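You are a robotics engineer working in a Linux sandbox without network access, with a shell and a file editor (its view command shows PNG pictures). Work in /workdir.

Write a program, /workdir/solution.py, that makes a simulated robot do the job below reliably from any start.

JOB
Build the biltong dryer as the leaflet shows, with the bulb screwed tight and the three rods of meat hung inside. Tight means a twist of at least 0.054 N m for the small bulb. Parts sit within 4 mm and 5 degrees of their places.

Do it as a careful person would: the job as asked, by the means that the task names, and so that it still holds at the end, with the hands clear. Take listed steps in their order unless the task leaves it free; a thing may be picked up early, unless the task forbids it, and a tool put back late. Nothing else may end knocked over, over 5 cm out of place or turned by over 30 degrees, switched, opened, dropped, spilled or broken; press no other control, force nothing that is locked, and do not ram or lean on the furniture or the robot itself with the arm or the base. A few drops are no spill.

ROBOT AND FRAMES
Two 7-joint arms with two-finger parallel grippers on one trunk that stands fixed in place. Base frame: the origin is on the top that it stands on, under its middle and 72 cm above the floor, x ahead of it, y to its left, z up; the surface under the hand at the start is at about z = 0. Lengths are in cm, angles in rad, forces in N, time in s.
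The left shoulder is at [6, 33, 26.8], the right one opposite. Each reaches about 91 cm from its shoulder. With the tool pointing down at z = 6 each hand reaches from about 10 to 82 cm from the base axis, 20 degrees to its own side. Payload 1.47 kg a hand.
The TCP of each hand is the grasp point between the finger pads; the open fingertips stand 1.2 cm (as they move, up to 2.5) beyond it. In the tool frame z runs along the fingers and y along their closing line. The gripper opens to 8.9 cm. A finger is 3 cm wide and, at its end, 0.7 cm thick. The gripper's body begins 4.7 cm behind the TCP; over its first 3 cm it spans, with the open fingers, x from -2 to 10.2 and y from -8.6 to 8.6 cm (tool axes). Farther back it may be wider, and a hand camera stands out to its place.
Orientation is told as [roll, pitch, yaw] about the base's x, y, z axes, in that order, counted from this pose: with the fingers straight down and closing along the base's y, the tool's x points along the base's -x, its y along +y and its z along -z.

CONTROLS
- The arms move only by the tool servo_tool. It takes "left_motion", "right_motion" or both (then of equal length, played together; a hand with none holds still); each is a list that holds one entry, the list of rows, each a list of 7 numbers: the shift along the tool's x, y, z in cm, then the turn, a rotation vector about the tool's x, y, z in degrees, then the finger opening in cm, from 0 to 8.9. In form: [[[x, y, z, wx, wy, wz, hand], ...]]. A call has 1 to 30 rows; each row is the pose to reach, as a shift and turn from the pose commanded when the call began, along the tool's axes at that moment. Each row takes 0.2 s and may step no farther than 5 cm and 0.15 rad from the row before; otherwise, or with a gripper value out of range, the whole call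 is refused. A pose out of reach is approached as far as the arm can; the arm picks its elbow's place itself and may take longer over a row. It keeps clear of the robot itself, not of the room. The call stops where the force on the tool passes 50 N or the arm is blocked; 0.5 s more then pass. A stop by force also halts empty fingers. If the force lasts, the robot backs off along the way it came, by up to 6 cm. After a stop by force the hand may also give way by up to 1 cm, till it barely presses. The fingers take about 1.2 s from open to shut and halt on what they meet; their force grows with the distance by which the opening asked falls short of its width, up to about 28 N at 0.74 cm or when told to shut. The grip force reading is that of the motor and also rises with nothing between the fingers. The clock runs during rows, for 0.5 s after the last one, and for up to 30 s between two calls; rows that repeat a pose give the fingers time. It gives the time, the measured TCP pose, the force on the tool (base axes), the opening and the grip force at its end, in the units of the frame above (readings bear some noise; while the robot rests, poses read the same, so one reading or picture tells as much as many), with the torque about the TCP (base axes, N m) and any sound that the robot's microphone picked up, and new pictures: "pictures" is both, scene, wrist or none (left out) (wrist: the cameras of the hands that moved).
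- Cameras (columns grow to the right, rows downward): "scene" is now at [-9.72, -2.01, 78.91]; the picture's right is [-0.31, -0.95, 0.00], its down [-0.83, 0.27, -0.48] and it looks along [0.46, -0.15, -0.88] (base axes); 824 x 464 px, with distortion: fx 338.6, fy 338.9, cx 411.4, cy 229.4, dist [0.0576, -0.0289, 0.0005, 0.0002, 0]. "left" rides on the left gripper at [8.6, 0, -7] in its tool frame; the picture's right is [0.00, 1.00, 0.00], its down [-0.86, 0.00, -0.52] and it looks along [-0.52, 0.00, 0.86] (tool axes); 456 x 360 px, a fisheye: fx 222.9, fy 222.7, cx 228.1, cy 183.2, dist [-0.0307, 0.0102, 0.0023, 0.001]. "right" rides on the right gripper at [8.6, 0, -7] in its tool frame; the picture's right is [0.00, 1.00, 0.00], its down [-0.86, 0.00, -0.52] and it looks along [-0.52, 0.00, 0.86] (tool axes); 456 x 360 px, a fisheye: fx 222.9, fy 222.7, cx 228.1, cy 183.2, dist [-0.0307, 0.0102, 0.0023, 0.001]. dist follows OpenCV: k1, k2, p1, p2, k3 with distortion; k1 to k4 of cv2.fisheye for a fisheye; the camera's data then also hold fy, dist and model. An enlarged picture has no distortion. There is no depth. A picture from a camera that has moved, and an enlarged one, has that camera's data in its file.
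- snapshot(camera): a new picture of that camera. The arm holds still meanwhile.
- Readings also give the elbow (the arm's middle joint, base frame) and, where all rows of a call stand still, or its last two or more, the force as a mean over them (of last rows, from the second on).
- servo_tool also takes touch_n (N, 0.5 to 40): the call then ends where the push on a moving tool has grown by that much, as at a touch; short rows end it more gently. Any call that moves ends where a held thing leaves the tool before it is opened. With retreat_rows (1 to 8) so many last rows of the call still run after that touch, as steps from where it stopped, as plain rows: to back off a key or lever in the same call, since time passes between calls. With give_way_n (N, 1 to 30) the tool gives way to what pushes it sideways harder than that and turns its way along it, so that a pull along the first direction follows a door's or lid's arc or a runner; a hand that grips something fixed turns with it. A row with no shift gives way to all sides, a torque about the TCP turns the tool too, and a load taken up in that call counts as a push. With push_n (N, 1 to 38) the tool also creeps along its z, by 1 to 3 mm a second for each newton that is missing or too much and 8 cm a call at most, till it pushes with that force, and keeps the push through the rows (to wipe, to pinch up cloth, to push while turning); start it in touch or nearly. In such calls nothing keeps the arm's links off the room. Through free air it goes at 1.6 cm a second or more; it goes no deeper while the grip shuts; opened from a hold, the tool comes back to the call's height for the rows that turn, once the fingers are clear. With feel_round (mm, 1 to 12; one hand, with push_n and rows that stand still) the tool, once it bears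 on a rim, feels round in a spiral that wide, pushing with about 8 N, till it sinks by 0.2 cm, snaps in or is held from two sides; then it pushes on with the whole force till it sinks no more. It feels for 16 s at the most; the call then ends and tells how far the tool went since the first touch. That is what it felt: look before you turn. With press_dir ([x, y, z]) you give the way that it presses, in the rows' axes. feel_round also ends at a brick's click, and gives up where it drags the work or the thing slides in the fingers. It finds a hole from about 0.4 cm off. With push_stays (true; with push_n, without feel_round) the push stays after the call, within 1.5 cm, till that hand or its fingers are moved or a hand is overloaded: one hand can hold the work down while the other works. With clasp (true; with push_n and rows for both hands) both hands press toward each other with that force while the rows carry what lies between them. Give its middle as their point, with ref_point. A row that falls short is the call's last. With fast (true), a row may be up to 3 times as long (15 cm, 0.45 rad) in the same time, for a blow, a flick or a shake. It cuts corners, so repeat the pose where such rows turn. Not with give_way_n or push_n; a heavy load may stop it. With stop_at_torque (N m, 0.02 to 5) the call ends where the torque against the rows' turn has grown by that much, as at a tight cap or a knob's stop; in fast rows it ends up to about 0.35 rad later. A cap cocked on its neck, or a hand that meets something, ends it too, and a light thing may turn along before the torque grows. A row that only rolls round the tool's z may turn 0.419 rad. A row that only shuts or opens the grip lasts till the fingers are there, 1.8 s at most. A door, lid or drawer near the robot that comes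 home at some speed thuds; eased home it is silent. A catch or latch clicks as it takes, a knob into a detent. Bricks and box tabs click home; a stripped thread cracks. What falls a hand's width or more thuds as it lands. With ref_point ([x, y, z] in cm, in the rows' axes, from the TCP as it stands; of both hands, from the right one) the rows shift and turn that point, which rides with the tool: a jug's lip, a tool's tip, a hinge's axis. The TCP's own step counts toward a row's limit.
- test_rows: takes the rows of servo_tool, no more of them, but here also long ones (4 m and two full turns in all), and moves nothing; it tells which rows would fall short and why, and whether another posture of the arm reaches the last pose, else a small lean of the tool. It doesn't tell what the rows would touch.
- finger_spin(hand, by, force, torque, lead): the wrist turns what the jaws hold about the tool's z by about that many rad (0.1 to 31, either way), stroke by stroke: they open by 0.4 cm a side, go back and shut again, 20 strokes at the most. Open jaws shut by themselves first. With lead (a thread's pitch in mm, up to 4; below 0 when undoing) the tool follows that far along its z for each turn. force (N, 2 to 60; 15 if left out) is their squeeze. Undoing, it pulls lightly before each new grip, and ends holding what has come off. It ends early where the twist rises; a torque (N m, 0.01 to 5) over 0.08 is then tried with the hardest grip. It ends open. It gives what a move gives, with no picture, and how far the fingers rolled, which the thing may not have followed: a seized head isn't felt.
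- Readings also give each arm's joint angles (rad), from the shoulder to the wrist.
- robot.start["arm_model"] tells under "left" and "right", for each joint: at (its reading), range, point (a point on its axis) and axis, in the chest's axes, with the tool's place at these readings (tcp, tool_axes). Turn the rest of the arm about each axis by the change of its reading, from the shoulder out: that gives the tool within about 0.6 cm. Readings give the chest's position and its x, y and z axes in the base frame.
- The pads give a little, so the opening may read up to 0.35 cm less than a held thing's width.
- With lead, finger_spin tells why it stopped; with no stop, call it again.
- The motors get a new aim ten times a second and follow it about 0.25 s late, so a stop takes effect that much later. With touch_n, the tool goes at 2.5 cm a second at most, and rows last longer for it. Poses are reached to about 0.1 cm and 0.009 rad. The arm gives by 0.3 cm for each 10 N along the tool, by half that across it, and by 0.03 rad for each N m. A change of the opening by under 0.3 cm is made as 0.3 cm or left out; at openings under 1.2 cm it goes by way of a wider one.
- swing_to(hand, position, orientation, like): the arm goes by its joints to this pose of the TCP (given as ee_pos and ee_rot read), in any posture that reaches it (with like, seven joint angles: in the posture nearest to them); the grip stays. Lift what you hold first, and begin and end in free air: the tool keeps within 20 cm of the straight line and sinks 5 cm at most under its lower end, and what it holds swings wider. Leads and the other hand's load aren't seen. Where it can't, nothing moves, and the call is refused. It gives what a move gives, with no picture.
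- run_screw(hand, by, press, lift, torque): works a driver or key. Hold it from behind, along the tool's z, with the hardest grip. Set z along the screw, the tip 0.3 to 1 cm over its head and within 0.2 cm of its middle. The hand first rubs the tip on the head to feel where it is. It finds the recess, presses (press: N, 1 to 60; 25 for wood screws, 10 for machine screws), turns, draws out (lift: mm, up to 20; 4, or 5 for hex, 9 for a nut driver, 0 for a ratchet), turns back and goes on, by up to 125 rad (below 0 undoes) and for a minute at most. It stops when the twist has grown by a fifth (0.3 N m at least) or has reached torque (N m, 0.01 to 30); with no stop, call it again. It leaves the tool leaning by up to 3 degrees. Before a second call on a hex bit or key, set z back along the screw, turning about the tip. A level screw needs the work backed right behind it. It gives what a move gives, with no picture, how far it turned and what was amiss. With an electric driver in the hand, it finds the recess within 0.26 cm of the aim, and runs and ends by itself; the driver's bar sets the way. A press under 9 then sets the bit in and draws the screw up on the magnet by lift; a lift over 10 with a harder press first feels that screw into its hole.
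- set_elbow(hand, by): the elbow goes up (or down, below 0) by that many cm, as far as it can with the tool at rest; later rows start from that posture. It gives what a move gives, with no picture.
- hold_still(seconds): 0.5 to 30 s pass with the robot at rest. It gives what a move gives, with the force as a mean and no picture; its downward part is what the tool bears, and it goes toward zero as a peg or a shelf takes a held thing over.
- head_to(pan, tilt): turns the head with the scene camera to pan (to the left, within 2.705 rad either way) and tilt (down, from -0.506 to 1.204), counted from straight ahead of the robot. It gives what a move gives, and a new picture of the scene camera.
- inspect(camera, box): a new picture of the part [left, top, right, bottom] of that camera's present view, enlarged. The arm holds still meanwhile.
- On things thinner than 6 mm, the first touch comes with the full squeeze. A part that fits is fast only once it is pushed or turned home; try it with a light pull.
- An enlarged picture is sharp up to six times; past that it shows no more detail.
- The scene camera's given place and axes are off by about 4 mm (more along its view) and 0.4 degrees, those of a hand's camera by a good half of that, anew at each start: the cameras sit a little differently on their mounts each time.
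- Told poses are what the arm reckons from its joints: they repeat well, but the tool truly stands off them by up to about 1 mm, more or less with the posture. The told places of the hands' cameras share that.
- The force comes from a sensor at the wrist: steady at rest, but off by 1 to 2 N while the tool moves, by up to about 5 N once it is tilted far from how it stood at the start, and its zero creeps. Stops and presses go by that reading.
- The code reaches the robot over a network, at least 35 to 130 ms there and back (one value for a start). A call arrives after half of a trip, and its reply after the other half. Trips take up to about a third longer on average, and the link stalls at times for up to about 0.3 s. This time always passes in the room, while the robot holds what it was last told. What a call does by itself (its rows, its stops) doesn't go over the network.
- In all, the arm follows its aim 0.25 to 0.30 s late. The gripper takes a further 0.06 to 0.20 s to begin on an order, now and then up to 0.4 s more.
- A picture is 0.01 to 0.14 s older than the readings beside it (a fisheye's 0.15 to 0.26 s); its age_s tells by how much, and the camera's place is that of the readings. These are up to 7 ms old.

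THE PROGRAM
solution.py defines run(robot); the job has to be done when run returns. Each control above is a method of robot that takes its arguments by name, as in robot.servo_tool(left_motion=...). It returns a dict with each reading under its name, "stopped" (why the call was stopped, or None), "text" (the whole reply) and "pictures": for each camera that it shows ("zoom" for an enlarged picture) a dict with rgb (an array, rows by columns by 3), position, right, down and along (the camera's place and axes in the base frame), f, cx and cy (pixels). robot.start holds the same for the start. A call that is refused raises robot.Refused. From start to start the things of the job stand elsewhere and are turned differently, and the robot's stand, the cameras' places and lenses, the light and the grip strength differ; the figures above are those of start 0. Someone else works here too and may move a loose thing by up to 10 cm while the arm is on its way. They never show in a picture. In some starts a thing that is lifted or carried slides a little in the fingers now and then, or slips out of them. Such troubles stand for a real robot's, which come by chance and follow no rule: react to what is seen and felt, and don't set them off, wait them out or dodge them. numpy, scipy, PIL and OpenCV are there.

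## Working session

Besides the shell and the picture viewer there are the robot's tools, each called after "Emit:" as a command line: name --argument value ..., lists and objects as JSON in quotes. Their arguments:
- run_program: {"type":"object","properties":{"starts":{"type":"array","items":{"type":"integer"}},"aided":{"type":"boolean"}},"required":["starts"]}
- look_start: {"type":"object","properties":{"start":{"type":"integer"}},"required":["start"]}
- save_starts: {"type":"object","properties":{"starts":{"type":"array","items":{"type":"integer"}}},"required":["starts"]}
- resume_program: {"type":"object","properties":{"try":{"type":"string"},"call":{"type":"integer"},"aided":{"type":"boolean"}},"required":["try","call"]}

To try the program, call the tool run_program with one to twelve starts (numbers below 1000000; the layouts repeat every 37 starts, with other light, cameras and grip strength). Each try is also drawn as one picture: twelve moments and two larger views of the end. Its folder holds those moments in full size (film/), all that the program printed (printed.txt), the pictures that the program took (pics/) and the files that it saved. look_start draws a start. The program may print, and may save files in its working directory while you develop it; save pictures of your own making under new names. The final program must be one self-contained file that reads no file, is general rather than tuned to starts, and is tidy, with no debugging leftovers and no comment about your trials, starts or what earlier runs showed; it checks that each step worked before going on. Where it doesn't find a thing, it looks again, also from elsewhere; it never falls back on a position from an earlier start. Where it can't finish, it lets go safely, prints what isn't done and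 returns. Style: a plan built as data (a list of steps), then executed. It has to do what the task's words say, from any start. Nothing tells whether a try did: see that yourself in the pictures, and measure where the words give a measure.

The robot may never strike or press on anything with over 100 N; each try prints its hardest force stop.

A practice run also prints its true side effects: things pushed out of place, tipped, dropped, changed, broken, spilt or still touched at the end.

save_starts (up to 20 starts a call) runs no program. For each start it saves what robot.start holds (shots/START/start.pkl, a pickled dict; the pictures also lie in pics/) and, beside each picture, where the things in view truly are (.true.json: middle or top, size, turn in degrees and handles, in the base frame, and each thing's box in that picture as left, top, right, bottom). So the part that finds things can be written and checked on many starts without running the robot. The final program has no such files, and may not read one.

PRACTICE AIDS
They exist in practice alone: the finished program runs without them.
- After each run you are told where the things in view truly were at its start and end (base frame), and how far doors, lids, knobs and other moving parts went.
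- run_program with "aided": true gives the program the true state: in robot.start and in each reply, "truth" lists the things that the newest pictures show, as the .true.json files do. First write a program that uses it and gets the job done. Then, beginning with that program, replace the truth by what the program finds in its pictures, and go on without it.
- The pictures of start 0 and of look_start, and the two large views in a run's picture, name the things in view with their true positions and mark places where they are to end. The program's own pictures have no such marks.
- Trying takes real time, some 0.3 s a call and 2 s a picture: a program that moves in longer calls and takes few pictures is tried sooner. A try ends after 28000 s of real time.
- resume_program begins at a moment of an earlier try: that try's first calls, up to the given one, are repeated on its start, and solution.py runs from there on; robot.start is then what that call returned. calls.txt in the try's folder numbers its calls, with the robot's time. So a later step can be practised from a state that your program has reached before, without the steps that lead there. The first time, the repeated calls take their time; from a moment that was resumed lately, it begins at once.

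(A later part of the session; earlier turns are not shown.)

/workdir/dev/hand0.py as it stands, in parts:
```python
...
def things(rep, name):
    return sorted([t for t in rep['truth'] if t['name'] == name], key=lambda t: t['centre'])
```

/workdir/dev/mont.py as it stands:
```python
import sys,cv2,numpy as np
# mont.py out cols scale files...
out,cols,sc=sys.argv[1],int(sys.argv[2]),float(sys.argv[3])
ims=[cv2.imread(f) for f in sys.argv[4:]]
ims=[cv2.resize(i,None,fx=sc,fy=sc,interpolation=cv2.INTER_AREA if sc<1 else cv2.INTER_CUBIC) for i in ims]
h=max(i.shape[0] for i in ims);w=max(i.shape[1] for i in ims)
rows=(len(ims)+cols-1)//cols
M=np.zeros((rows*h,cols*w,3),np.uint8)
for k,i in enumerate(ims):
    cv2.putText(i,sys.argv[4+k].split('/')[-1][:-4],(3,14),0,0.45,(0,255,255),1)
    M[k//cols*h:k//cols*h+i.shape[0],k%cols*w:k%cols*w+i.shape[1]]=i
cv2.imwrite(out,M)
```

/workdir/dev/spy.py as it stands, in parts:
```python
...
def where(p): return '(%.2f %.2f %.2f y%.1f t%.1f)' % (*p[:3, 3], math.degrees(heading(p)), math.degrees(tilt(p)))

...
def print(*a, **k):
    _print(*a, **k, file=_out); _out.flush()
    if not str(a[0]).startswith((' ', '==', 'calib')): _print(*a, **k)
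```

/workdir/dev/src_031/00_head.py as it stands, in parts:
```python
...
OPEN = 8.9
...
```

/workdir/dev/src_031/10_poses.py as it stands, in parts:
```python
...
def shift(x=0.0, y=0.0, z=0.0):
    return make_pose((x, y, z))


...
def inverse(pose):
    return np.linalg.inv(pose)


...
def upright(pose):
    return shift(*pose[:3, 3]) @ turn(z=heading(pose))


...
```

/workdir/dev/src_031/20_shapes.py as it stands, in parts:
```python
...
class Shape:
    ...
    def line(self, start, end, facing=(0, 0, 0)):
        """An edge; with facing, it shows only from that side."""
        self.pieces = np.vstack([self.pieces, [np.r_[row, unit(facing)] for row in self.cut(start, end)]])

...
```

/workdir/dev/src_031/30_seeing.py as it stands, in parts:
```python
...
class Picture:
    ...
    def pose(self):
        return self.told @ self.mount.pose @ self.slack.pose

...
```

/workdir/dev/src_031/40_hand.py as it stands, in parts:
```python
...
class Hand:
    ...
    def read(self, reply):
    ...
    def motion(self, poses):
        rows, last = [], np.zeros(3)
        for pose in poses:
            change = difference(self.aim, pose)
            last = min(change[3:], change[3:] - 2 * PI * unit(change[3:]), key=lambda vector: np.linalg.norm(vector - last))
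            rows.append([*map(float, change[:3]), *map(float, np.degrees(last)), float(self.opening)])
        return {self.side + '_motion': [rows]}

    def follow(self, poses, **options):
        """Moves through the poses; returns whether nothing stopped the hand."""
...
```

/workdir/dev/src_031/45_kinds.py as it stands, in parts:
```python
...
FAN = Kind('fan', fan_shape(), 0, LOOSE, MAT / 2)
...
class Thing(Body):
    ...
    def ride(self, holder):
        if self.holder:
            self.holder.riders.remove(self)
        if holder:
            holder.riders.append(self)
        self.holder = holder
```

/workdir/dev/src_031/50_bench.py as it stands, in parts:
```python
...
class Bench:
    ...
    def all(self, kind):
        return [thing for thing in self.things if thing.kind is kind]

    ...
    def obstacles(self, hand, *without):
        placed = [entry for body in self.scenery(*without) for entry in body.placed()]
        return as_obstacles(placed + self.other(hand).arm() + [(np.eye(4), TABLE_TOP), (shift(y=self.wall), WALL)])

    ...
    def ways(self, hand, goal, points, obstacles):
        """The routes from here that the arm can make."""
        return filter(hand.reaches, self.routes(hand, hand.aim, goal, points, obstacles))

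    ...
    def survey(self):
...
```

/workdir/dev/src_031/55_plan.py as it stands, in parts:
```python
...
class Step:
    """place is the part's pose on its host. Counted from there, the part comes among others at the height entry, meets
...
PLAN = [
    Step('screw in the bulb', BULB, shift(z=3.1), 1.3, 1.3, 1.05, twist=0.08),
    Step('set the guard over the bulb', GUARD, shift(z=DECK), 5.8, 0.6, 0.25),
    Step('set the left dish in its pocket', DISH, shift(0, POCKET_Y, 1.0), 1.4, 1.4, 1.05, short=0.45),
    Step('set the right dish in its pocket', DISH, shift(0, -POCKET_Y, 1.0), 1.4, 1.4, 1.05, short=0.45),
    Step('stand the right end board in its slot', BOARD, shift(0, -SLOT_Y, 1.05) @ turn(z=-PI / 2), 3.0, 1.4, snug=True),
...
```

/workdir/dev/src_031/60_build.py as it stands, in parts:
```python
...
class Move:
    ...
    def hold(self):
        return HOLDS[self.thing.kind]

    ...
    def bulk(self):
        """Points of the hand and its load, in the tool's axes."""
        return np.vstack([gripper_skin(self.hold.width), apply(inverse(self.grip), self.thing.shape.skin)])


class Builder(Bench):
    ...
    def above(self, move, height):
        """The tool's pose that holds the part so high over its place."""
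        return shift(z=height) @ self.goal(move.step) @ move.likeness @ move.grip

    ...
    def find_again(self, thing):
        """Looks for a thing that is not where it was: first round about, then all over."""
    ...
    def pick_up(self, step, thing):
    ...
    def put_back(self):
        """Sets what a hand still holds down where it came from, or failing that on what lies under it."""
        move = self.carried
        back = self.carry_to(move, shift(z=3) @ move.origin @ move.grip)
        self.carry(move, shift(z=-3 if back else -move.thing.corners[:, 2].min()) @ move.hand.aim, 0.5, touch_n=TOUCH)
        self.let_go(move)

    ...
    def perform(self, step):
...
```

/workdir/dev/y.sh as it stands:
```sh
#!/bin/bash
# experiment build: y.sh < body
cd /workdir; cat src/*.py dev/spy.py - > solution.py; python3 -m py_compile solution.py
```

```bash
cd /workdir
cat > dev/body_drop.py <<'EOF'
class _Truth:
    def __init__(s, robot): s._r = robot; s.n = 0; s.start = robot.start; s.Refused = robot.Refused; s.seen = []
    def __getattr__(s, k):
        f = getattr(s._r, k)
        def g(**kw):
            s.n += 1; r = f(**kw)
            if r.get('truth') and r.get('pictures'): s.seen.append(r['truth'])
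            return r
        return g
def _dump(b, name):
    ids = {id(t): k for k, t in enumerate(b.things)}
    st = dict(things=[(t.kind.name, t.pose, t.built, ids.get(id(t.holder))) for t in b.things], wall=b.wall, calls=b.robot.n, start=b.robot.start, told=b.scene.told,
              mounts=[c.mount.pose for c in (b.scene, b.hands[0].camera, b.hands[1].camera)], hands=[(h.aim, h.opening, h.reply) for h in b.hands])
    _pickle.dump(st, open(name, 'wb'))
def run(robot):
    robot = _Truth(robot); b = Builder(robot); b.survey()
    seed = int(abs(robot.start['left_ee_pos'][0] * 100)); dice = np.random.default_rng(seed)
    script = [[(1, 1), (4, 0), (5, 1), (4, 1), (2, 1), (12, 1)], [(4, 0), (5, 0), (6, 1), (7, 1), (11, 1), (1, 1), (12, 1)]][seed % 2]
    if seed % 2 == 0: script = [(1, 1), (4, 1), (5, 1), (2, 1), (3, 1), (12, 1)]
    gone = []; drops = []
    for k, drop in script:
        step = PLAN[k]
        try:
            if not drop: b.perform(step); continue
            if k == 12: step = Step('x', FAN, shift(z=16.95), 1.35, 1.35)
            thing = next(t for t in b.all(step.kind) if not t.built)
            move = b.pick_up(step, thing); hand = move.hand
            way = next(b.ways(hand, b.above(move, step.entry + 1.2), move.bulk(), b.obstacles(hand, thing)))
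            far = [np.linalg.norm(p[:2, 3] - way[0][:2, 3]) for p in way]
            at = next(i for i, d in enumerate(far) if d >= dice.uniform(0.35, 0.85) * far[-1])
            part = way[:at + 3]; rows = []
            if len(part) > 30: hand.follow(part[:-30]); at -= len(part) - 30; part = part[-30:]
            m = hand.motion(part)
            for r in m[hand.side + '_motion'][0][max(0, at - 1):]: r[6] = min(OPEN, move.hold.width + 1.5)
            hand.read(robot.servo_tool(**m)); hand.aim = hand.pose; hand.opening = min(OPEN, move.hold.width + 1.5); b.carried = None
            thing.ride(None); thing.pose = hand.pose @ inverse(move.grip); guess = thing.pose
            thing.pose = upright(shift(z=-thing.pose[2, 3]) @ thing.pose); b.things.remove(thing)
            hand.line(shift(z=6) @ hand.aim)
            first = len(_LOG) + 1; robot.seen = []
            seek = b.seek; b.seek = lambda *a: True
            b.find_again(thing); b.seek = seek
            truth = {}
            for T in robot.seen:
                for t in (T['things'] if isinstance(T, dict) else T): truth[t['name'], tuple(np.round(t['centre']))] = t
            mine = [t for t in truth.values() if step.kind.name in t['name']]
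            mine.sort(key=lambda t: np.linalg.norm(np.subtract(t['centre'][:2], guess[:2, 3])))
            print('DROP', step.kind.name, where(guess), [(t['centre'], t['yaw'], t['tilt'], t['foot_top_z']) for t in mine[:2]], 'shots', first, len(_LOG), 'call', robot.n)
            drops.append(dict(kind=step.kind.name, guess=guess, shots=(first, len(_LOG)), truth=list(truth.values()), call=robot.n))
            _dump(b, 'state_%02d.pkl' % (len(drops) - 1)); _pickle.dump(drops, open('drops.pkl', 'wb'))
            b.safe_height = 18.0
        except (GiveUp, Mishap, StopIteration) as e:
            print('skip', k, repr(e))
            if b.carried: b.put_back()
EOF
dev/y.sh < dev/body_drop.py && echo ok
```

```text
ok
```

Emit:
run_program --starts '[0,1,2,3,5,7,8,10]' --aided true

```text
start 0: the program ran to its end; ended at 451 s after 264 calls; force stops 0; side effects: dry fan on the floor; dry guard was dropped, not set down; dry pane was dropped, not set down; dry fan was dropped, not set down; picture: runs/032_start0/film.png
truly, at the start (base frame, cm): dryer base middle [31.0, -13.5, 2.2], turned -90.0 degrees; bulb guard middle [14.9, 19.5, 3.3], turned 173.0 degrees; drip dish middle [19.7, 35.7, 1.7], turned -165.0 degrees; end board middle [48.1, 23.0, 8.1], turned 180.0 degrees; window pane middle [39.5, 23.0, 7.4], turned -90.0 degrees; drip dish middle [32.5, 38.8, 1.8], turned 174.0 degrees; end board middle [52.7, 23.0, 8.1], turned 180.0 degrees; window pane middle [43.7, 23.0, 7.4], turned -90.0 degrees; rod of biltong middle [44.6, -51.1, 8.6], turned -88.0 degrees; rod of biltong middle [48.8, -51.0, 8.6], turned -88.0 degrees; rod of biltong middle [53.0, -50.8, 8.6], turned -88.0 degrees; dryer lid middle [23.8, -55.3, 2.3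], turned -5.0 degrees; round fan middle [25.5, 16.0, 2.2], turned -90.0 degrees; small bulb middle [34.1, 19.0, 3.3], turned -90.0 degrees; biltong dryer leaflet middle [53.3, -14.1, 13.3], turned -89.0 degrees; panel rack middle [38.5, 23.0, 1.6], turned -90.0 degrees
truly, at the end (base frame, cm): dryer base middle [31.0, -13.5, 2.2], turned -90.0 degrees; bulb guard middle [33.2, 15.2, 3.2], turned 57.0 degrees; drip dish middle [19.7, 35.7, 1.7], turned -165.0 degrees; end board middle [31.2, -25.0, 8.4], turned 90.0 degrees; window pane middle [42.5, 1.4, 5.9], turned -73.0 degrees; drip dish middle [32.5, 38.9, 1.8], turned 174.0 degrees; end board middle [31.2, -2.6, 8.4], turned -90.0 degrees; window pane middle [26.8, 2.2, 9.3], turned -90.0 degrees; rod of biltong middle [44.6, -51.1, 8.6], turned -88.0 degrees; rod of biltong middle [48.8, -51.0, 8.6], turned -88.0 degrees; rod of biltong middle [53.0, -50.8, 8.6], turned -88.0 degrees; dryer lid middle [34.2, -37.8, 7.0], turned 41.0 degrees; round fan middle [-127.7, 63.9, -69.2], turned -110.0 degrees; small bulb middle [34.2, 19.1, 3.3], turned -93.0 degrees; rod stand middle [39.6, -51.3, 7.1], turned -88.0 degrees; panel rack middle [38.5, 23.0, 1.6], turned -90.0 degrees
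DROP pane (41.04 -2.86 18.71 y-0.2 t0.4) [([43.4, 2.2, 7.9], -75.0, 31, [-0.1, 15.9]), ([38.5, 23.0, 1.6], -90.0, 0, [0.0, 3.1])] shots 43 48 call 133
DROP pane (28.76 -11.03 18.95 y0.1 t0.3) [([26.9, 2.4, 9.2], -90.0, 90, [-0.1, 18.6]), ([42.4, 1.4, 6.0], -73.0, 35, [-0.1, 12.1])] shots 54 59 call 168
DROP lid (36.52 -31.17 18.05 y143.8 t0.3) [([34.2, -37.8, 7.0], 42.0, 47, [0.0, 14.0])] shots 64 69 call 200
DROP guard (29.85 -10.18 17.77 y-0.2 t0.2) [([30.6, 12.7, 3.2], 36.0, 90, [-0.3, 6.8])] shots 74 79 call 232
DROP fan (29.96 -6.34 18.89 y-13.0 t0.1) [([-45.8, -1.4, -68.3], -130.0, 84, [-72.3, -64.3]), ([-50.4, -5.4, -68.9], 99.0, 90, [-71.7, -66.1])] shots 84 89 call 264

start 1: the program ran to its end; ended at 443 s after 264 calls; force stops 0; side effects: dry fan was dropped, not set down; dry guard was dropped, not set down; dry pane was dropped, not set down; dry pane was dropped, not set down; picture: runs/032_start1/film.png
truly, at the start (base frame, cm): dryer base middle [31.0, -13.5, 2.2], turned -90.0 degrees; bulb guard middle [61.7, 23.4, 3.3], turned -132.0 degrees; drip dish middle [26.2, 39.8, 1.7], turned -177.0 degrees; end board middle [48.1, 23.0, 8.1], turned 180.0 degrees; window pane middle [39.5, 23.0, 7.4], turned -90.0 degrees; drip dish middle [27.6, 29.1, 2.0], turned 97.0 degrees; end board middle [52.7, 23.0, 8.1], turned 180.0 degrees; window pane middle [43.7, 23.0, 7.4], turned -90.0 degrees; rod of biltong middle [36.4, -54.1, 8.6], turned -89.0 degrees; rod of biltong middle [40.6, -54.0, 8.6], turned -89.0 degrees; rod of biltong middle [44.8, -53.9, 8.6], turned -89.0 degrees; dryer lid middle [16.5, -60.1, 2.3], turned -23.0 degrees; round fan middle [18.9, 16.8, 1.5], turned 45.0 degrees; small bulb middle [34.1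, 19.0, 3.3], turned -90.0 degrees; biltong dryer leaflet middle [55.7, -14.8, 13.3], turned -87.0 degrees; panel rack middle [38.5, 23.0, 1.6], turned -90.0 degrees
truly, at the end (base frame, cm): dryer base middle [30.9, -13.5, 2.2], turned -90.0 degrees; bulb guard middle [4.2, 8.5, 2.6], turned 30.0 degrees; drip dish middle [26.2, 39.8, 1.7], turned -177.0 degrees; end board middle [31.2, -25.1, 8.4], turned 90.0 degrees; window pane middle [42.2, 5.1, 4.9], turned -69.0 degrees; drip dish middle [27.6, 29.1, 2.0], turned 97.0 degrees; end board middle [30.9, -2.0, 8.4], turned -90.0 degrees; window pane middle [41.2, 6.7, 5.3], turned -67.0 degrees; rod of biltong middle [36.4, -54.0, 8.6], turned -89.0 degrees; rod of biltong middle [40.6, -54.0, 8.6], turned -89.0 degrees; rod of biltong middle [44.8, -53.9, 8.6], turned -89.0 degrees; dryer lid middle [22.8, -46.9, 8.6], turned -9.0 degrees; round fan middle [13.6, 4.9, 2.5], turned -162.0 degrees; small bulb middle [34.1, 19.0, 3.3], turned -90.0 degrees; rod stand middle [31.4, -54.1, 7.1], turned -89.0 degrees; panel rack middle [38.5, 23.0, 1.6], turned -90.0 degrees
DROP pane (41.46 -0.56 18.65 y-0.1 t0.3) [([43.4, 3.8, 8.1], -67.0, 35, [-0.1, 16.3]), ([43.6, 23.0, 7.4], -90.0, 1, [0.7, 14.1])] shots 43 48 call 133
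DROP pane (36.27 -2.51 18.95 y-0.1 t0.2) [([42.2, 5.0, 4.9], -69.0, 50, [0.0, 9.9]), ([41.2, 6.6, 5.4], -67.0, 47, [0.5, 10.3])] shots 54 59 call 167
DROP lid (30.37 -41.22 18.10 y109.6 t0.1) [([22.8, -46.9, 8.6], -9.0, 34, [0.0, 17.1])] shots 64 69 call 198
DROP guard (38.65 -3.04 18.13 y-32.9 t0.3) [([4.2, 8.5, 2.6], 30.0, 90, [-0.9, 6.0])] shots 74 79 call 231
DROP fan (29.82 -9.98 19.17 y-14.2 t0.2) [([13.6, 4.9, 2.5], -162.0, 59, [-1.7, 6.6]), ([9.2, -1.4, 2.5], 20.0, 59, [-1.1, 6.0])] shots 84 89 call 264

start 2: the program ran to its end; ended at 432 s after 254 calls; force stops 0; side effects: dry guard on the floor; dry guard was dropped, not set down; dry pane was dropped, not set down; dry fan was dropped, not set down; dry pane was dropped, not set down; picture: runs/032_start2/film.png
truly, at the start (base frame, cm): dryer base middle [26.0, -8.5, 2.2], turned -90.0 degrees; bulb guard middle [56.9, 26.6, 3.3], turned 130.0 degrees; drip dish middle [22.3, 25.5, 2.0], turned 164.0 degrees; end board middle [43.1, 28.0, 8.1], turned 180.0 degrees; window pane middle [34.5, 28.0, 7.4], turned -90.0 degrees; drip dish middle [25.6, 48.0, 1.3], turned 72.0 degrees; end board middle [47.7, 28.0, 8.1], turned 180.0 degrees; window pane middle [38.7, 28.0, 7.4], turned -90.0 degrees; rod of biltong middle [37.4, -47.9, 8.6], turned -98.0 degrees; rod of biltong middle [41.6, -48.4, 8.6], turned -98.0 degrees; rod of biltong middle [45.7, -49.0, 8.6], turned -98.0 degrees; dryer lid middle [24.3, -46.0, 2.3], turned -98.0 degrees; round fan middle [4.4, 21.6, 1.5], turned -60.0 degrees; small bulb middle [29.1, 24.0, 3.3], turned -90.0 degrees; biltong dryer leaflet middle [48.5, -8.5, 13.3], turned -90.0 degrees; panel rack middle [33.5, 28.0, 1.6], turned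 -90.0 degrees
truly, at the end (base frame, cm): dryer base middle [26.0, -8.5, 2.2], turned -90.0 degrees; bulb guard middle [-82.4, -33.2, -69.4], turned -119.0 degrees; drip dish middle [22.3, 25.5, 2.0], turned 164.0 degrees; end board middle [26.2, -20.0, 8.4], turned 90.0 degrees; window pane middle [37.5, 7.6, 5.7], turned -73.0 degrees; drip dish middle [25.6, 48.0, 1.3], turned 72.0 degrees; end board middle [26.1, 3.0, 8.4], turned -90.0 degrees; window pane middle [34.7, 11.4, 6.5], turned -67.0 degrees; rod of biltong middle [37.4, -47.9, 8.6], turned -98.0 degrees; rod of biltong middle [41.6, -48.5, 8.6], turned -98.0 degrees; rod of biltong middle [45.7, -49.0, 8.6], turned -98.0 degrees; dryer lid middle [30.2, -31.7, 9.7], turned -107.0 degrees; round fan middle [7.7, 2.5, 1.5], turned -31.0 degrees; small bulb middle [29.1, 24.0, 3.3], turned -90.0 degrees; rod stand middle [32.5, -47.2, 7.1], turned -98.0 degrees; panel rack middle [33.5, 28.0, 1.6], turned -90.0 degrees
DROP pane (36.32 1.43 18.76 y0.1 t0.4) [([37.3, 7.2, 5.9], -72.0, 36, [-0.1, 11.9]), ([38.7, 28.0, 7.4], -90.0, 0, [0.7, 14.1])] shots 43 48 call 129
DROP pane (31.18 1.22 18.84 y0.1 t0.4) [([37.6, 7.5, 5.8], -73.0, 40, [0.3, 11.3]), ([34.8, 11.3, 6.5], -66.0, 47, [0.5, 12.6])] shots 54 59 call 162
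DROP lid (31.61 -17.93 17.99 y-2.0 t0.2) [([30.2, -31.6, 9.7], -107.0, 36, [0.7, 18.7])] shots 64 69 call 192
DROP guard (32.00 9.68 18.20 y-36.7 t0.3) [([-53.5, 7.7, -65.9], -27.0, 63, [-70.4, -61.4]), ([-53.9, 3.4, -67.6], 39.0, 111, [-72.1, -63.0])] shots 74 79 call 222
DROP fan (20.03 -4.83 18.66 y25.4 t0.4) [([7.7, 2.5, 1.5], -31.0, 0, [0.0, 3.0])] shots 84 89 call 254

start 3: the program ran to its end; ended at 436 s after 263 calls; force stops 0; side effects: dry fan was dropped, not set down; dry pane was dropped, not set down; dry guard was dropped, not set down; picture: runs/032_start3/film.png
truly, at the start (base frame, cm): dryer base middle [31.0, -13.5, 2.2], turned -90.0 degrees; bulb guard middle [11.3, 20.9, 3.3], turned -50.0 degrees; drip dish middle [23.9, 37.5, 1.9], turned 76.0 degrees; end board middle [48.1, 23.0, 8.1], turned 180.0 degrees; window pane middle [39.5, 23.0, 7.4], turned -90.0 degrees; drip dish middle [27.3, 25.0, 2.0], turned -90.0 degrees; end board middle [52.7, 23.0, 8.1], turned 180.0 degrees; window pane middle [43.7, 23.0, 7.4], turned -90.0 degrees; rod of biltong middle [42.3, -54.1, 8.6], turned -81.0 degrees; rod of biltong middle [46.5, -53.5, 8.6], turned -81.0 degrees; rod of biltong middle [50.6, -52.8, 8.6], turned -81.0 degrees; dryer lid middle [29.3, -56.2, 2.3], turned -81.0 degrees; round fan middle [25.5, 16.0, 2.2], turned -90.0 degrees; small bulb middle [34.1, 19.0, 3.3], turned -90.0 degrees; biltong dryer leaflet middle [54.0, -15.0, 13.3], turned -87.0 degrees; panel rack middle [38.5, 23.0, 1.6], turned -90.0 degrees
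truly, at the end (base frame, cm): dryer base middle [31.0, -13.5, 2.2], turned -90.0 degrees; bulb guard middle [39.9, 4.5, 2.6], turned 179.0 degrees; drip dish middle [23.9, 37.6, 1.9], turned 77.0 degrees; end board middle [31.2, -25.0, 8.4], turned 90.0 degrees; window pane middle [40.5, 3.0, 8.0], turned -86.0 degrees; drip dish middle [27.3, 25.0, 2.0], turned -90.0 degrees; end board middle [31.1, -2.6, 8.4], turned -90.0 degrees; window pane middle [43.7, 23.0, 7.4], turned -90.0 degrees; rod of biltong middle [42.5, -54.2, 8.6], turned -81.0 degrees; rod of biltong middle [46.6, -53.5, 8.6], turned -81.0 degrees; rod of biltong middle [50.8, -52.9, 8.6], turned -81.0 degrees; dryer lid middle [34.4, -37.2, 9.3], turned 0.0 degrees; round fan middle [31.9, 5.6, 1.5], turned 31.0 degrees; small bulb middle [34.1, 19.0, 3.3], turned -90.0 degrees; rod stand middle [37.6, -55.0, 7.1], turned -81.0 degrees; panel rack middle [38.5, 23.0, 1.6], turned -90.0 degrees
DROP pane (40.73 -3.65 18.58 y0.2 t0.3) [([40.4, 3.0, 8.0], -86.0, 27, [-0.1, 16.2]), ([38.5, 23.0, 1.6], -90.0, 0, [0.0, 3.1])] shots 43 48 call 131
DROP pane (43.60 23.01 14.25 y0.0 t0.2) [([43.7, 23.0, 7.4], -90.0, 0, [0.7, 14.1]), ([38.5, 23.0, 1.6], -90.0, 0, [0.0, 3.1])] shots 54 59 call 165
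DROP lid (38.31 -31.91 18.00 y106.0 t0.1) [([34.5, -37.2, 9.3], 0.0, 46, [0.0, 18.6])] shots 64 69 call 195
DROP guard (26.72 -6.85 17.80 y36.1 t1.1) [([39.9, 4.5, 2.6], 179.0, 90, [-1.0, 6.2])] shots 74 79 call 226
DROP fan (31.05 -13.49 19.54 y-15.0 t0.1) [([31.9, 5.6, 1.5], 31.0, 180, [0.0, 3.0])] shots 84 89 call 263

start 5: the program ran to its end; ended at 383 s after 231 calls; force stops 0; side effects: dry fan was dropped, not set down; dry pane was dropped, not set down; dry lid was dropped, not set down; dry pane was dropped, not set down; picture: runs/032_start5/film.png
truly, at the start (base frame, cm): dryer base middle [31.0, -8.5, 2.2], turned -90.0 degrees; bulb guard middle [33.3, 17.0, 4.0], turned -90.0 degrees; drip dish middle [24.6, 43.0, 1.9], turned -56.0 degrees; end board middle [48.1, 28.0, 8.1], turned 180.0 degrees; window pane middle [39.5, 28.0, 7.4], turned -90.0 degrees; drip dish middle [17.0, 22.7, 1.3], turned -11.0 degrees; end board middle [52.7, 28.0, 8.1], turned 180.0 degrees; window pane middle [43.7, 28.0, 7.4], turned -90.0 degrees; rod of biltong middle [45.9, -50.5, 8.6], turned -104.0 degrees; rod of biltong middle [49.9, -51.6, 8.6], turned -104.0 degrees; rod of biltong middle [54.0, -52.6, 8.6], turned -104.0 degrees; dryer lid middle [34.2, -51.1, 2.3], turned -99.0 degrees; round fan middle [34.7, 36.1, 2.2], turned -88.0 degrees; small bulb middle [34.1, 24.0, 3.3], turned -90.0 degrees; biltong dryer leaflet middle [53.5, -8.5, 13.3], turned -90.0 degrees; panel rack middle [38.5, 28.0, 1.6], turned -90.0 degrees
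truly, at the end (base frame, cm): dryer base middle [31.0, -8.5, 2.2], turned -90.0 degrees; bulb guard middle [25.5, 21.9, 4.0], turned -105.0 degrees; drip dish middle [24.6, 43.1, 1.9], turned -56.0 degrees; end board middle [31.2, -20.0, 8.4], turned 90.0 degrees; window pane middle [45.2, 4.2, 6.1], turned -94.0 degrees; drip dish middle [17.0, 22.7, 1.3], turned -11.0 degrees; end board middle [31.2, 3.0, 8.4], turned -90.0 degrees; window pane middle [44.6, 9.7, 6.9], turned -95.0 degrees; rod of biltong middle [45.9, -50.5, 8.6], turned -104.0 degrees; rod of biltong middle [49.9, -51.6, 8.6], turned -104.0 degrees; rod of biltong middle [54.0, -52.6, 8.6], turned -104.0 degrees; dryer lid middle [38.1, -37.9, 2.3], turned -87.0 degrees; round fan middle [36.1, 12.7, 2.4], turned 29.0 degrees; small bulb middle [34.1, 24.0, 3.3], turned -90.0 degrees; rod stand middle [41.0, -49.3, 7.1], turned -104.0 degrees; panel rack middle [38.5, 28.0, 1.6], turned -90.0 degrees
DROP pane (39.71 -1.93 18.63 y0.1 t0.1) [([44.5, 4.4, 6.3], -94.0, 47, [-0.2, 12.8]), ([38.5, 28.0, 1.6], -90.0, 0, [0.0, 3.1])] shots 43 48 call 129
DROP pane (36.27 2.03 18.93 y0.2 t0.3) [([45.0, 4.2, 6.4], -95.0, 46, [-0.2, 12.9]), ([44.0, 9.8, 7.2], -93.0, 44, [0.1, 14.3])] shots 54 59 call 161
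DROP lid (39.67 -25.61 18.00 y-3.4 t0.2) [([38.1, -37.9, 2.3], -87.0, 0, [0.7, 3.9])] shots 64 69 call 191
skip 1 Mishap('the guard was not where it had been')
DROP fan (35.49 -2.14 19.01 y-52.0 t0.1) [([36.1, 12.7, 2.4], 29.0, 59, [-1.1, 5.9])] shots 77 82 call 231

start 7: the program ran to its end; ended at 421 s after 244 calls; force stops 0; side effects: dry end was dropped, not set down; dry dish was dropped, not set down; dry fan was dropped, not set down; picture: runs/032_start7/film.png
truly, at the start (base frame, cm): dryer base middle [26.0, -13.5, 2.2], turned -90.0 degrees; bulb guard middle [22.1, 15.4, 4.0], turned -73.0 degrees; drip dish middle [22.0, 39.6, 1.7], turned 104.0 degrees; end board middle [43.1, 23.0, 8.1], turned 180.0 degrees; window pane middle [34.5, 23.0, 7.4], turned -90.0 degrees; drip dish middle [22.3, 25.0, 2.0], turned -90.0 degrees; end board middle [47.7, 23.0, 8.1], turned 180.0 degrees; window pane middle [38.7, 23.0, 7.4], turned -90.0 degrees; rod of biltong middle [47.5, -52.3, 8.6], turned -96.0 degrees; rod of biltong middle [51.7, -52.8, 8.6], turned -96.0 degrees; rod of biltong middle [55.9, -53.2, 8.6], turned -96.0 degrees; dryer lid middle [26.2, -54.7, 2.3], turned -25.0 degrees; round fan middle [5.7, 14.7, 1.5], turned -95.0 degrees; small bulb middle [29.1, 19.0, 3.3], turned -90.0 degrees; biltong dryer leaflet middle [47.8, -13.7, 13.3], turned -91.0 degrees; panel rack middle [33.5, 23.0, 1.6], turned -90.0 degrees
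truly, at the end (base frame, cm): dryer base middle [26.0, -13.5, 2.2], turned -90.0 degrees; bulb guard middle [24.5, 3.7, 2.6], turned 175.0 degrees; drip dish middle [32.1, 14.7, 5.3], turned 65.0 degrees; end board middle [39.4, -5.4, 5.9], turned 179.0 degrees; window pane middle [34.7, 23.0, 7.4], turned -90.0 degrees; drip dish middle [28.0, 10.2, 2.0], turned -99.0 degrees; end board middle [43.7, 9.6, 9.5], turned 134.0 degrees; window pane middle [38.7, 23.0, 7.4], turned -90.0 degrees; rod of biltong middle [47.5, -52.3, 8.6], turned -96.0 degrees; rod of biltong middle [51.7, -52.8, 8.6], turned -96.0 degrees; rod of biltong middle [55.9, -53.2, 8.6], turned -96.0 degrees; dryer lid middle [26.2, -54.7, 2.3], turned -25.0 degrees; round fan middle [18.5, 8.2, 2.0], turned -53.0 degrees; small bulb middle [29.1, 19.0, 3.3], turned -86.0 degrees; panel rack middle [33.5, 23.0, 1.6], turned -90.0 degrees; rod stand middle [42.6, -51.8, 7.1], turned -96.0 degrees
DROP guard (26.20 -13.58 9.47 y-14.8 t0.2) [([27.2, 3.6, 2.6], -1.0, 90, [-0.8, 6.0])] shots 20 25 call 81
DROP end board (31.45 -15.10 17.78 y-75.9 t0.2) [([40.6, -4.6, 6.4], 178.0, 35, [0.0, 12.8]), ([47.7, 23.0, 8.1], -180.0, 0, [0.7, 15.5])] shots 31 36 call 117
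DROP end board (36.56 5.11 17.60 y55.3 t0.3) [([43.7, 9.6, 9.5], 134.0, 35, [3.1, 16.0]), ([39.4, -5.4, 5.9], 179.0, 43, [0.0, 11.7])] shots 42 47 call 149
DROP dish (25.86 0.94 14.52 y0.1 t0.2) [([28.0, 10.3, 2.0], -99.0, 0, [0.7, 3.3]), ([22.0, 39.6, 1.7], 104.0, 6, [0.0, 3.4])] shots 52 57 call 181
DROP dish (34.95 10.98 16.17 y5.3 t2.2) [([32.1, 14.7, 5.3], 65.0, 75, [0.6, 10.1]), ([28.0, 10.2, 2.0], -99.0, 0, [0.7, 3.3])] shots 62 67 call 213
DROP fan (17.34 -6.39 18.10 y20.9 t0.4) [([18.5, 8.2, 2.0], -53.0, 168, [-0.3, 4.3])] shots 72 77 call 244

start 8: the program ran to its end; ended at 411 s after 240 calls; force stops 1, the hardest at 50 N; side effects: none; picture: runs/032_start8/film.png
truly, at the start (base frame, cm): dryer base middle [31.0, -13.5, 2.2], turned -90.0 degrees; bulb guard middle [33.2, 14.0, 4.0], turned -93.0 degrees; drip dish middle [20.1, 37.5, 1.7], turned 54.0 degrees; end board middle [48.4, 24.4, 8.1], turned 177.0 degrees; window pane middle [39.8, 24.7, 7.4], turned -93.0 degrees; drip dish middle [31.4, 34.8, 2.0], turned 29.0 degrees; end board middle [53.0, 24.2, 8.1], turned 177.0 degrees; window pane middle [44.0, 24.6, 7.4], turned -93.0 degrees; rod of biltong middle [42.9, -53.4, 8.6], turned -99.0 degrees; rod of biltong middle [47.1, -54.1, 8.6], turned -99.0 degrees; rod of biltong middle [51.2, -54.7, 8.6], turned -99.0 degrees; dryer lid middle [29.9, -51.3, 2.3], turned -99.0 degrees; round fan middle [25.5, 18.4, 2.2], turned -93.0 degrees; small bulb middle [34.3, 21.0, 3.3], turned -93.0 degrees; biltong dryer leaflet middle [52.9, -13.0, 13.3], turned -88.0 degrees; panel rack middle [38.8, 24.8, 1.6], turned -93.0 degrees
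truly, at the end (base frame, cm): dryer base middle [31.0, -13.5, 2.2], turned -90.0 degrees; bulb guard middle [32.9, 15.1, 4.0], turned -80.0 degrees; drip dish middle [20.1, 37.5, 1.7], turned 54.0 degrees; end board middle [31.3, -24.8, 8.4], turned 90.0 degrees; window pane middle [47.9, -0.1, 9.8], turned -180.0 degrees; drip dish middle [31.4, 34.8, 2.0], turned 29.0 degrees; end board middle [31.1, -1.9, 8.4], turned -90.0 degrees; window pane middle [40.7, 3.2, 8.1], turned -95.0 degrees; rod of biltong middle [42.9, -53.4, 8.6], turned -99.0 degrees; rod of biltong middle [47.1, -54.1, 8.6], turned -99.0 degrees; rod of biltong middle [51.2, -54.7, 8.6], turned -99.0 degrees; dryer lid middle [35.8, -36.8, 9.7], turned -103.0 degrees; round fan middle [39.5, 9.8, 2.2], turned -84.0 degrees; small bulb middle [34.3, 21.0, 3.3], turned -93.0 degrees; rod stand middle [38.0, -52.6, 7.1], turned -99.0 degrees; panel rack middle [38.8, 24.8, 1.6], turned -93.0 degrees
DROP pane (41.14 -3.22 18.63 y-0.7 t0.6) [([47.9, -0.1, 9.8], -180.0, 90, [-0.1, 19.7]), ([44.0, 24.6, 7.4], -93.0, 0, [0.7, 14.1])] shots 43 48 call 134
DROP pane (35.93 -3.01 18.95 y-1.2 t0.5) [([39.7, 3.2, 8.2], -88.0, 18, [-0.1, 16.5]), ([47.9, -0.1, 9.8], -180.0, 90, [-0.1, 19.7])] shots 54 59 call 169
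DROP lid (36.76 -34.85 18.15 y-5.3 t0.2) [([35.8, -36.8, 9.7], -103.0, 36, [0.7, 18.7])] shots 64 69 call 200
skip 1 Mishap('the guard was not where it had been')
DROP fan (31.65 -9.90 19.06 y-27.1 t0.2) [([39.5, 9.8, 2.2], -84.0, 24, [-0.5, 4.8])] shots 76 81 call 240

start 10: the program ran to its end; ended at 431 s after 248 calls; force stops 0; side effects: none; picture: runs/032_start10/film.png
truly, at the start (base frame, cm): dryer base middle [31.1, -13.5, 2.2], turned -90.0 degrees; bulb guard middle [38.0, 5.7, 3.3], turned -14.0 degrees; drip dish middle [17.6, 39.7, 1.3], turned -130.0 degrees; end board middle [48.1, 23.0, 8.1], turned 180.0 degrees; window pane middle [39.5, 23.0, 7.4], turned -90.0 degrees; drip dish middle [27.3, 25.0, 2.0], turned -90.0 degrees; end board middle [52.7, 23.0, 8.1], turned -180.0 degrees; window pane middle [43.7, 23.0, 7.4], turned -90.0 degrees; rod of biltong middle [44.7, -54.2, 8.6], turned -95.0 degrees; rod of biltong middle [48.8, -54.5, 8.6], turned -95.0 degrees; rod of biltong middle [53.0, -54.9, 8.6], turned -95.0 degrees; dryer lid middle [23.8, -52.9, 2.3], turned 160.0 degrees; round fan middle [25.5, 16.0, 2.2], turned -90.0 degrees; small bulb middle [34.1, 19.0, 3.3], turned -90.0 degrees; panel rack middle [38.5, 23.0, 1.6], turned -90.0 degrees; biltong dryer leaflet middle [53.5, -13.5, 13.3], turned -90.0 degrees
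truly, at the end (base frame, cm): dryer base middle [31.0, -13.5, 2.2], turned -90.0 degrees; bulb guard middle [36.0, 5.7, 2.6], turned 123.0 degrees; drip dish middle [41.0, 15.6, 14.9], turned -180.0 degrees; end board middle [36.4, -5.6, 3.2], turned 10.0 degrees; window pane middle [39.4, 23.0, 7.4], turned -90.0 degrees; drip dish middle [25.7, 4.0, 2.6], turned 162.0 degrees; end board middle [36.8, 2.7, 5.4], turned 123.0 degrees; window pane middle [43.9, 23.0, 7.4], turned -90.0 degrees; rod of biltong middle [44.7, -54.2, 8.6], turned -95.0 degrees; rod of biltong middle [48.8, -54.5, 8.6], turned -95.0 degrees; rod of biltong middle [53.0, -54.9, 8.6], turned -95.0 degrees; dryer lid middle [23.8, -52.9, 2.3], turned 160.0 degrees; round fan middle [32.1, 0.3, 7.5], turned -93.0 degrees; small bulb middle [34.1, 19.0, 3.3], turned -90.0 degrees; rod stand middle [39.7, -53.7, 7.1], turned -95.0 degrees; panel rack middle [38.5, 23.0, 1.6], turned -90.0 degrees
DROP guard (33.23 -10.30 8.42 y-12.4 t0.2) [([36.2, 6.0, 2.5], 135.0, 90, [-0.5, 5.5])] shots 20 25 call 76
DROP end board (35.11 -4.30 15.59 y-65.5 t0.1) [([36.4, -5.4, 3.2], 27.0, 90, [2.3, 4.2]), ([52.7, 23.0, 8.1], -180.0, 0, [0.7, 15.5])] shots 31 36 call 114
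DROP end board (35.29 7.34 15.58 y62.6 t0.3) [([36.0, 4.1, 5.5], 128.0, 93, [3.7, 7.3]), ([36.4, -5.6, 3.2], 11.0, 91, [2.1, 4.4])] shots 42 47 call 150
DROP dish (31.18 -6.69 14.57 y-0.2 t0.3) [([26.6, 2.2, 4.5], -157.0, 55, [-0.1, 9.1]), ([17.6, 39.7, 1.3], -130.0, 0, [0.0, 2.6])] shots 52 57 call 183
DROP dish (42.38 9.56 18.09 y-133.0 t18.1) [([41.0, 15.6, 14.9], -180.0, 24, [12.6, 17.2]), ([26.6, 2.2, 4.5], -157.0, 55, [-0.1, 9.1])] shots 62 67 call 214
DROP fan (31.49 -9.96 18.96 y-13.2 t0.2) [([32.1, 0.3, 7.5], -93.0, 7, [5.6, 9.5])] shots 72 77 call 248
```

```bash
cd /workdir; python3 dev/mont.py pics/a.png 3 0.9 $(for s in 0 1 2 3 5 7 8 10; do ls runs/032_start$s/film/* | tail -1; done)
```

```text
(no output)
```

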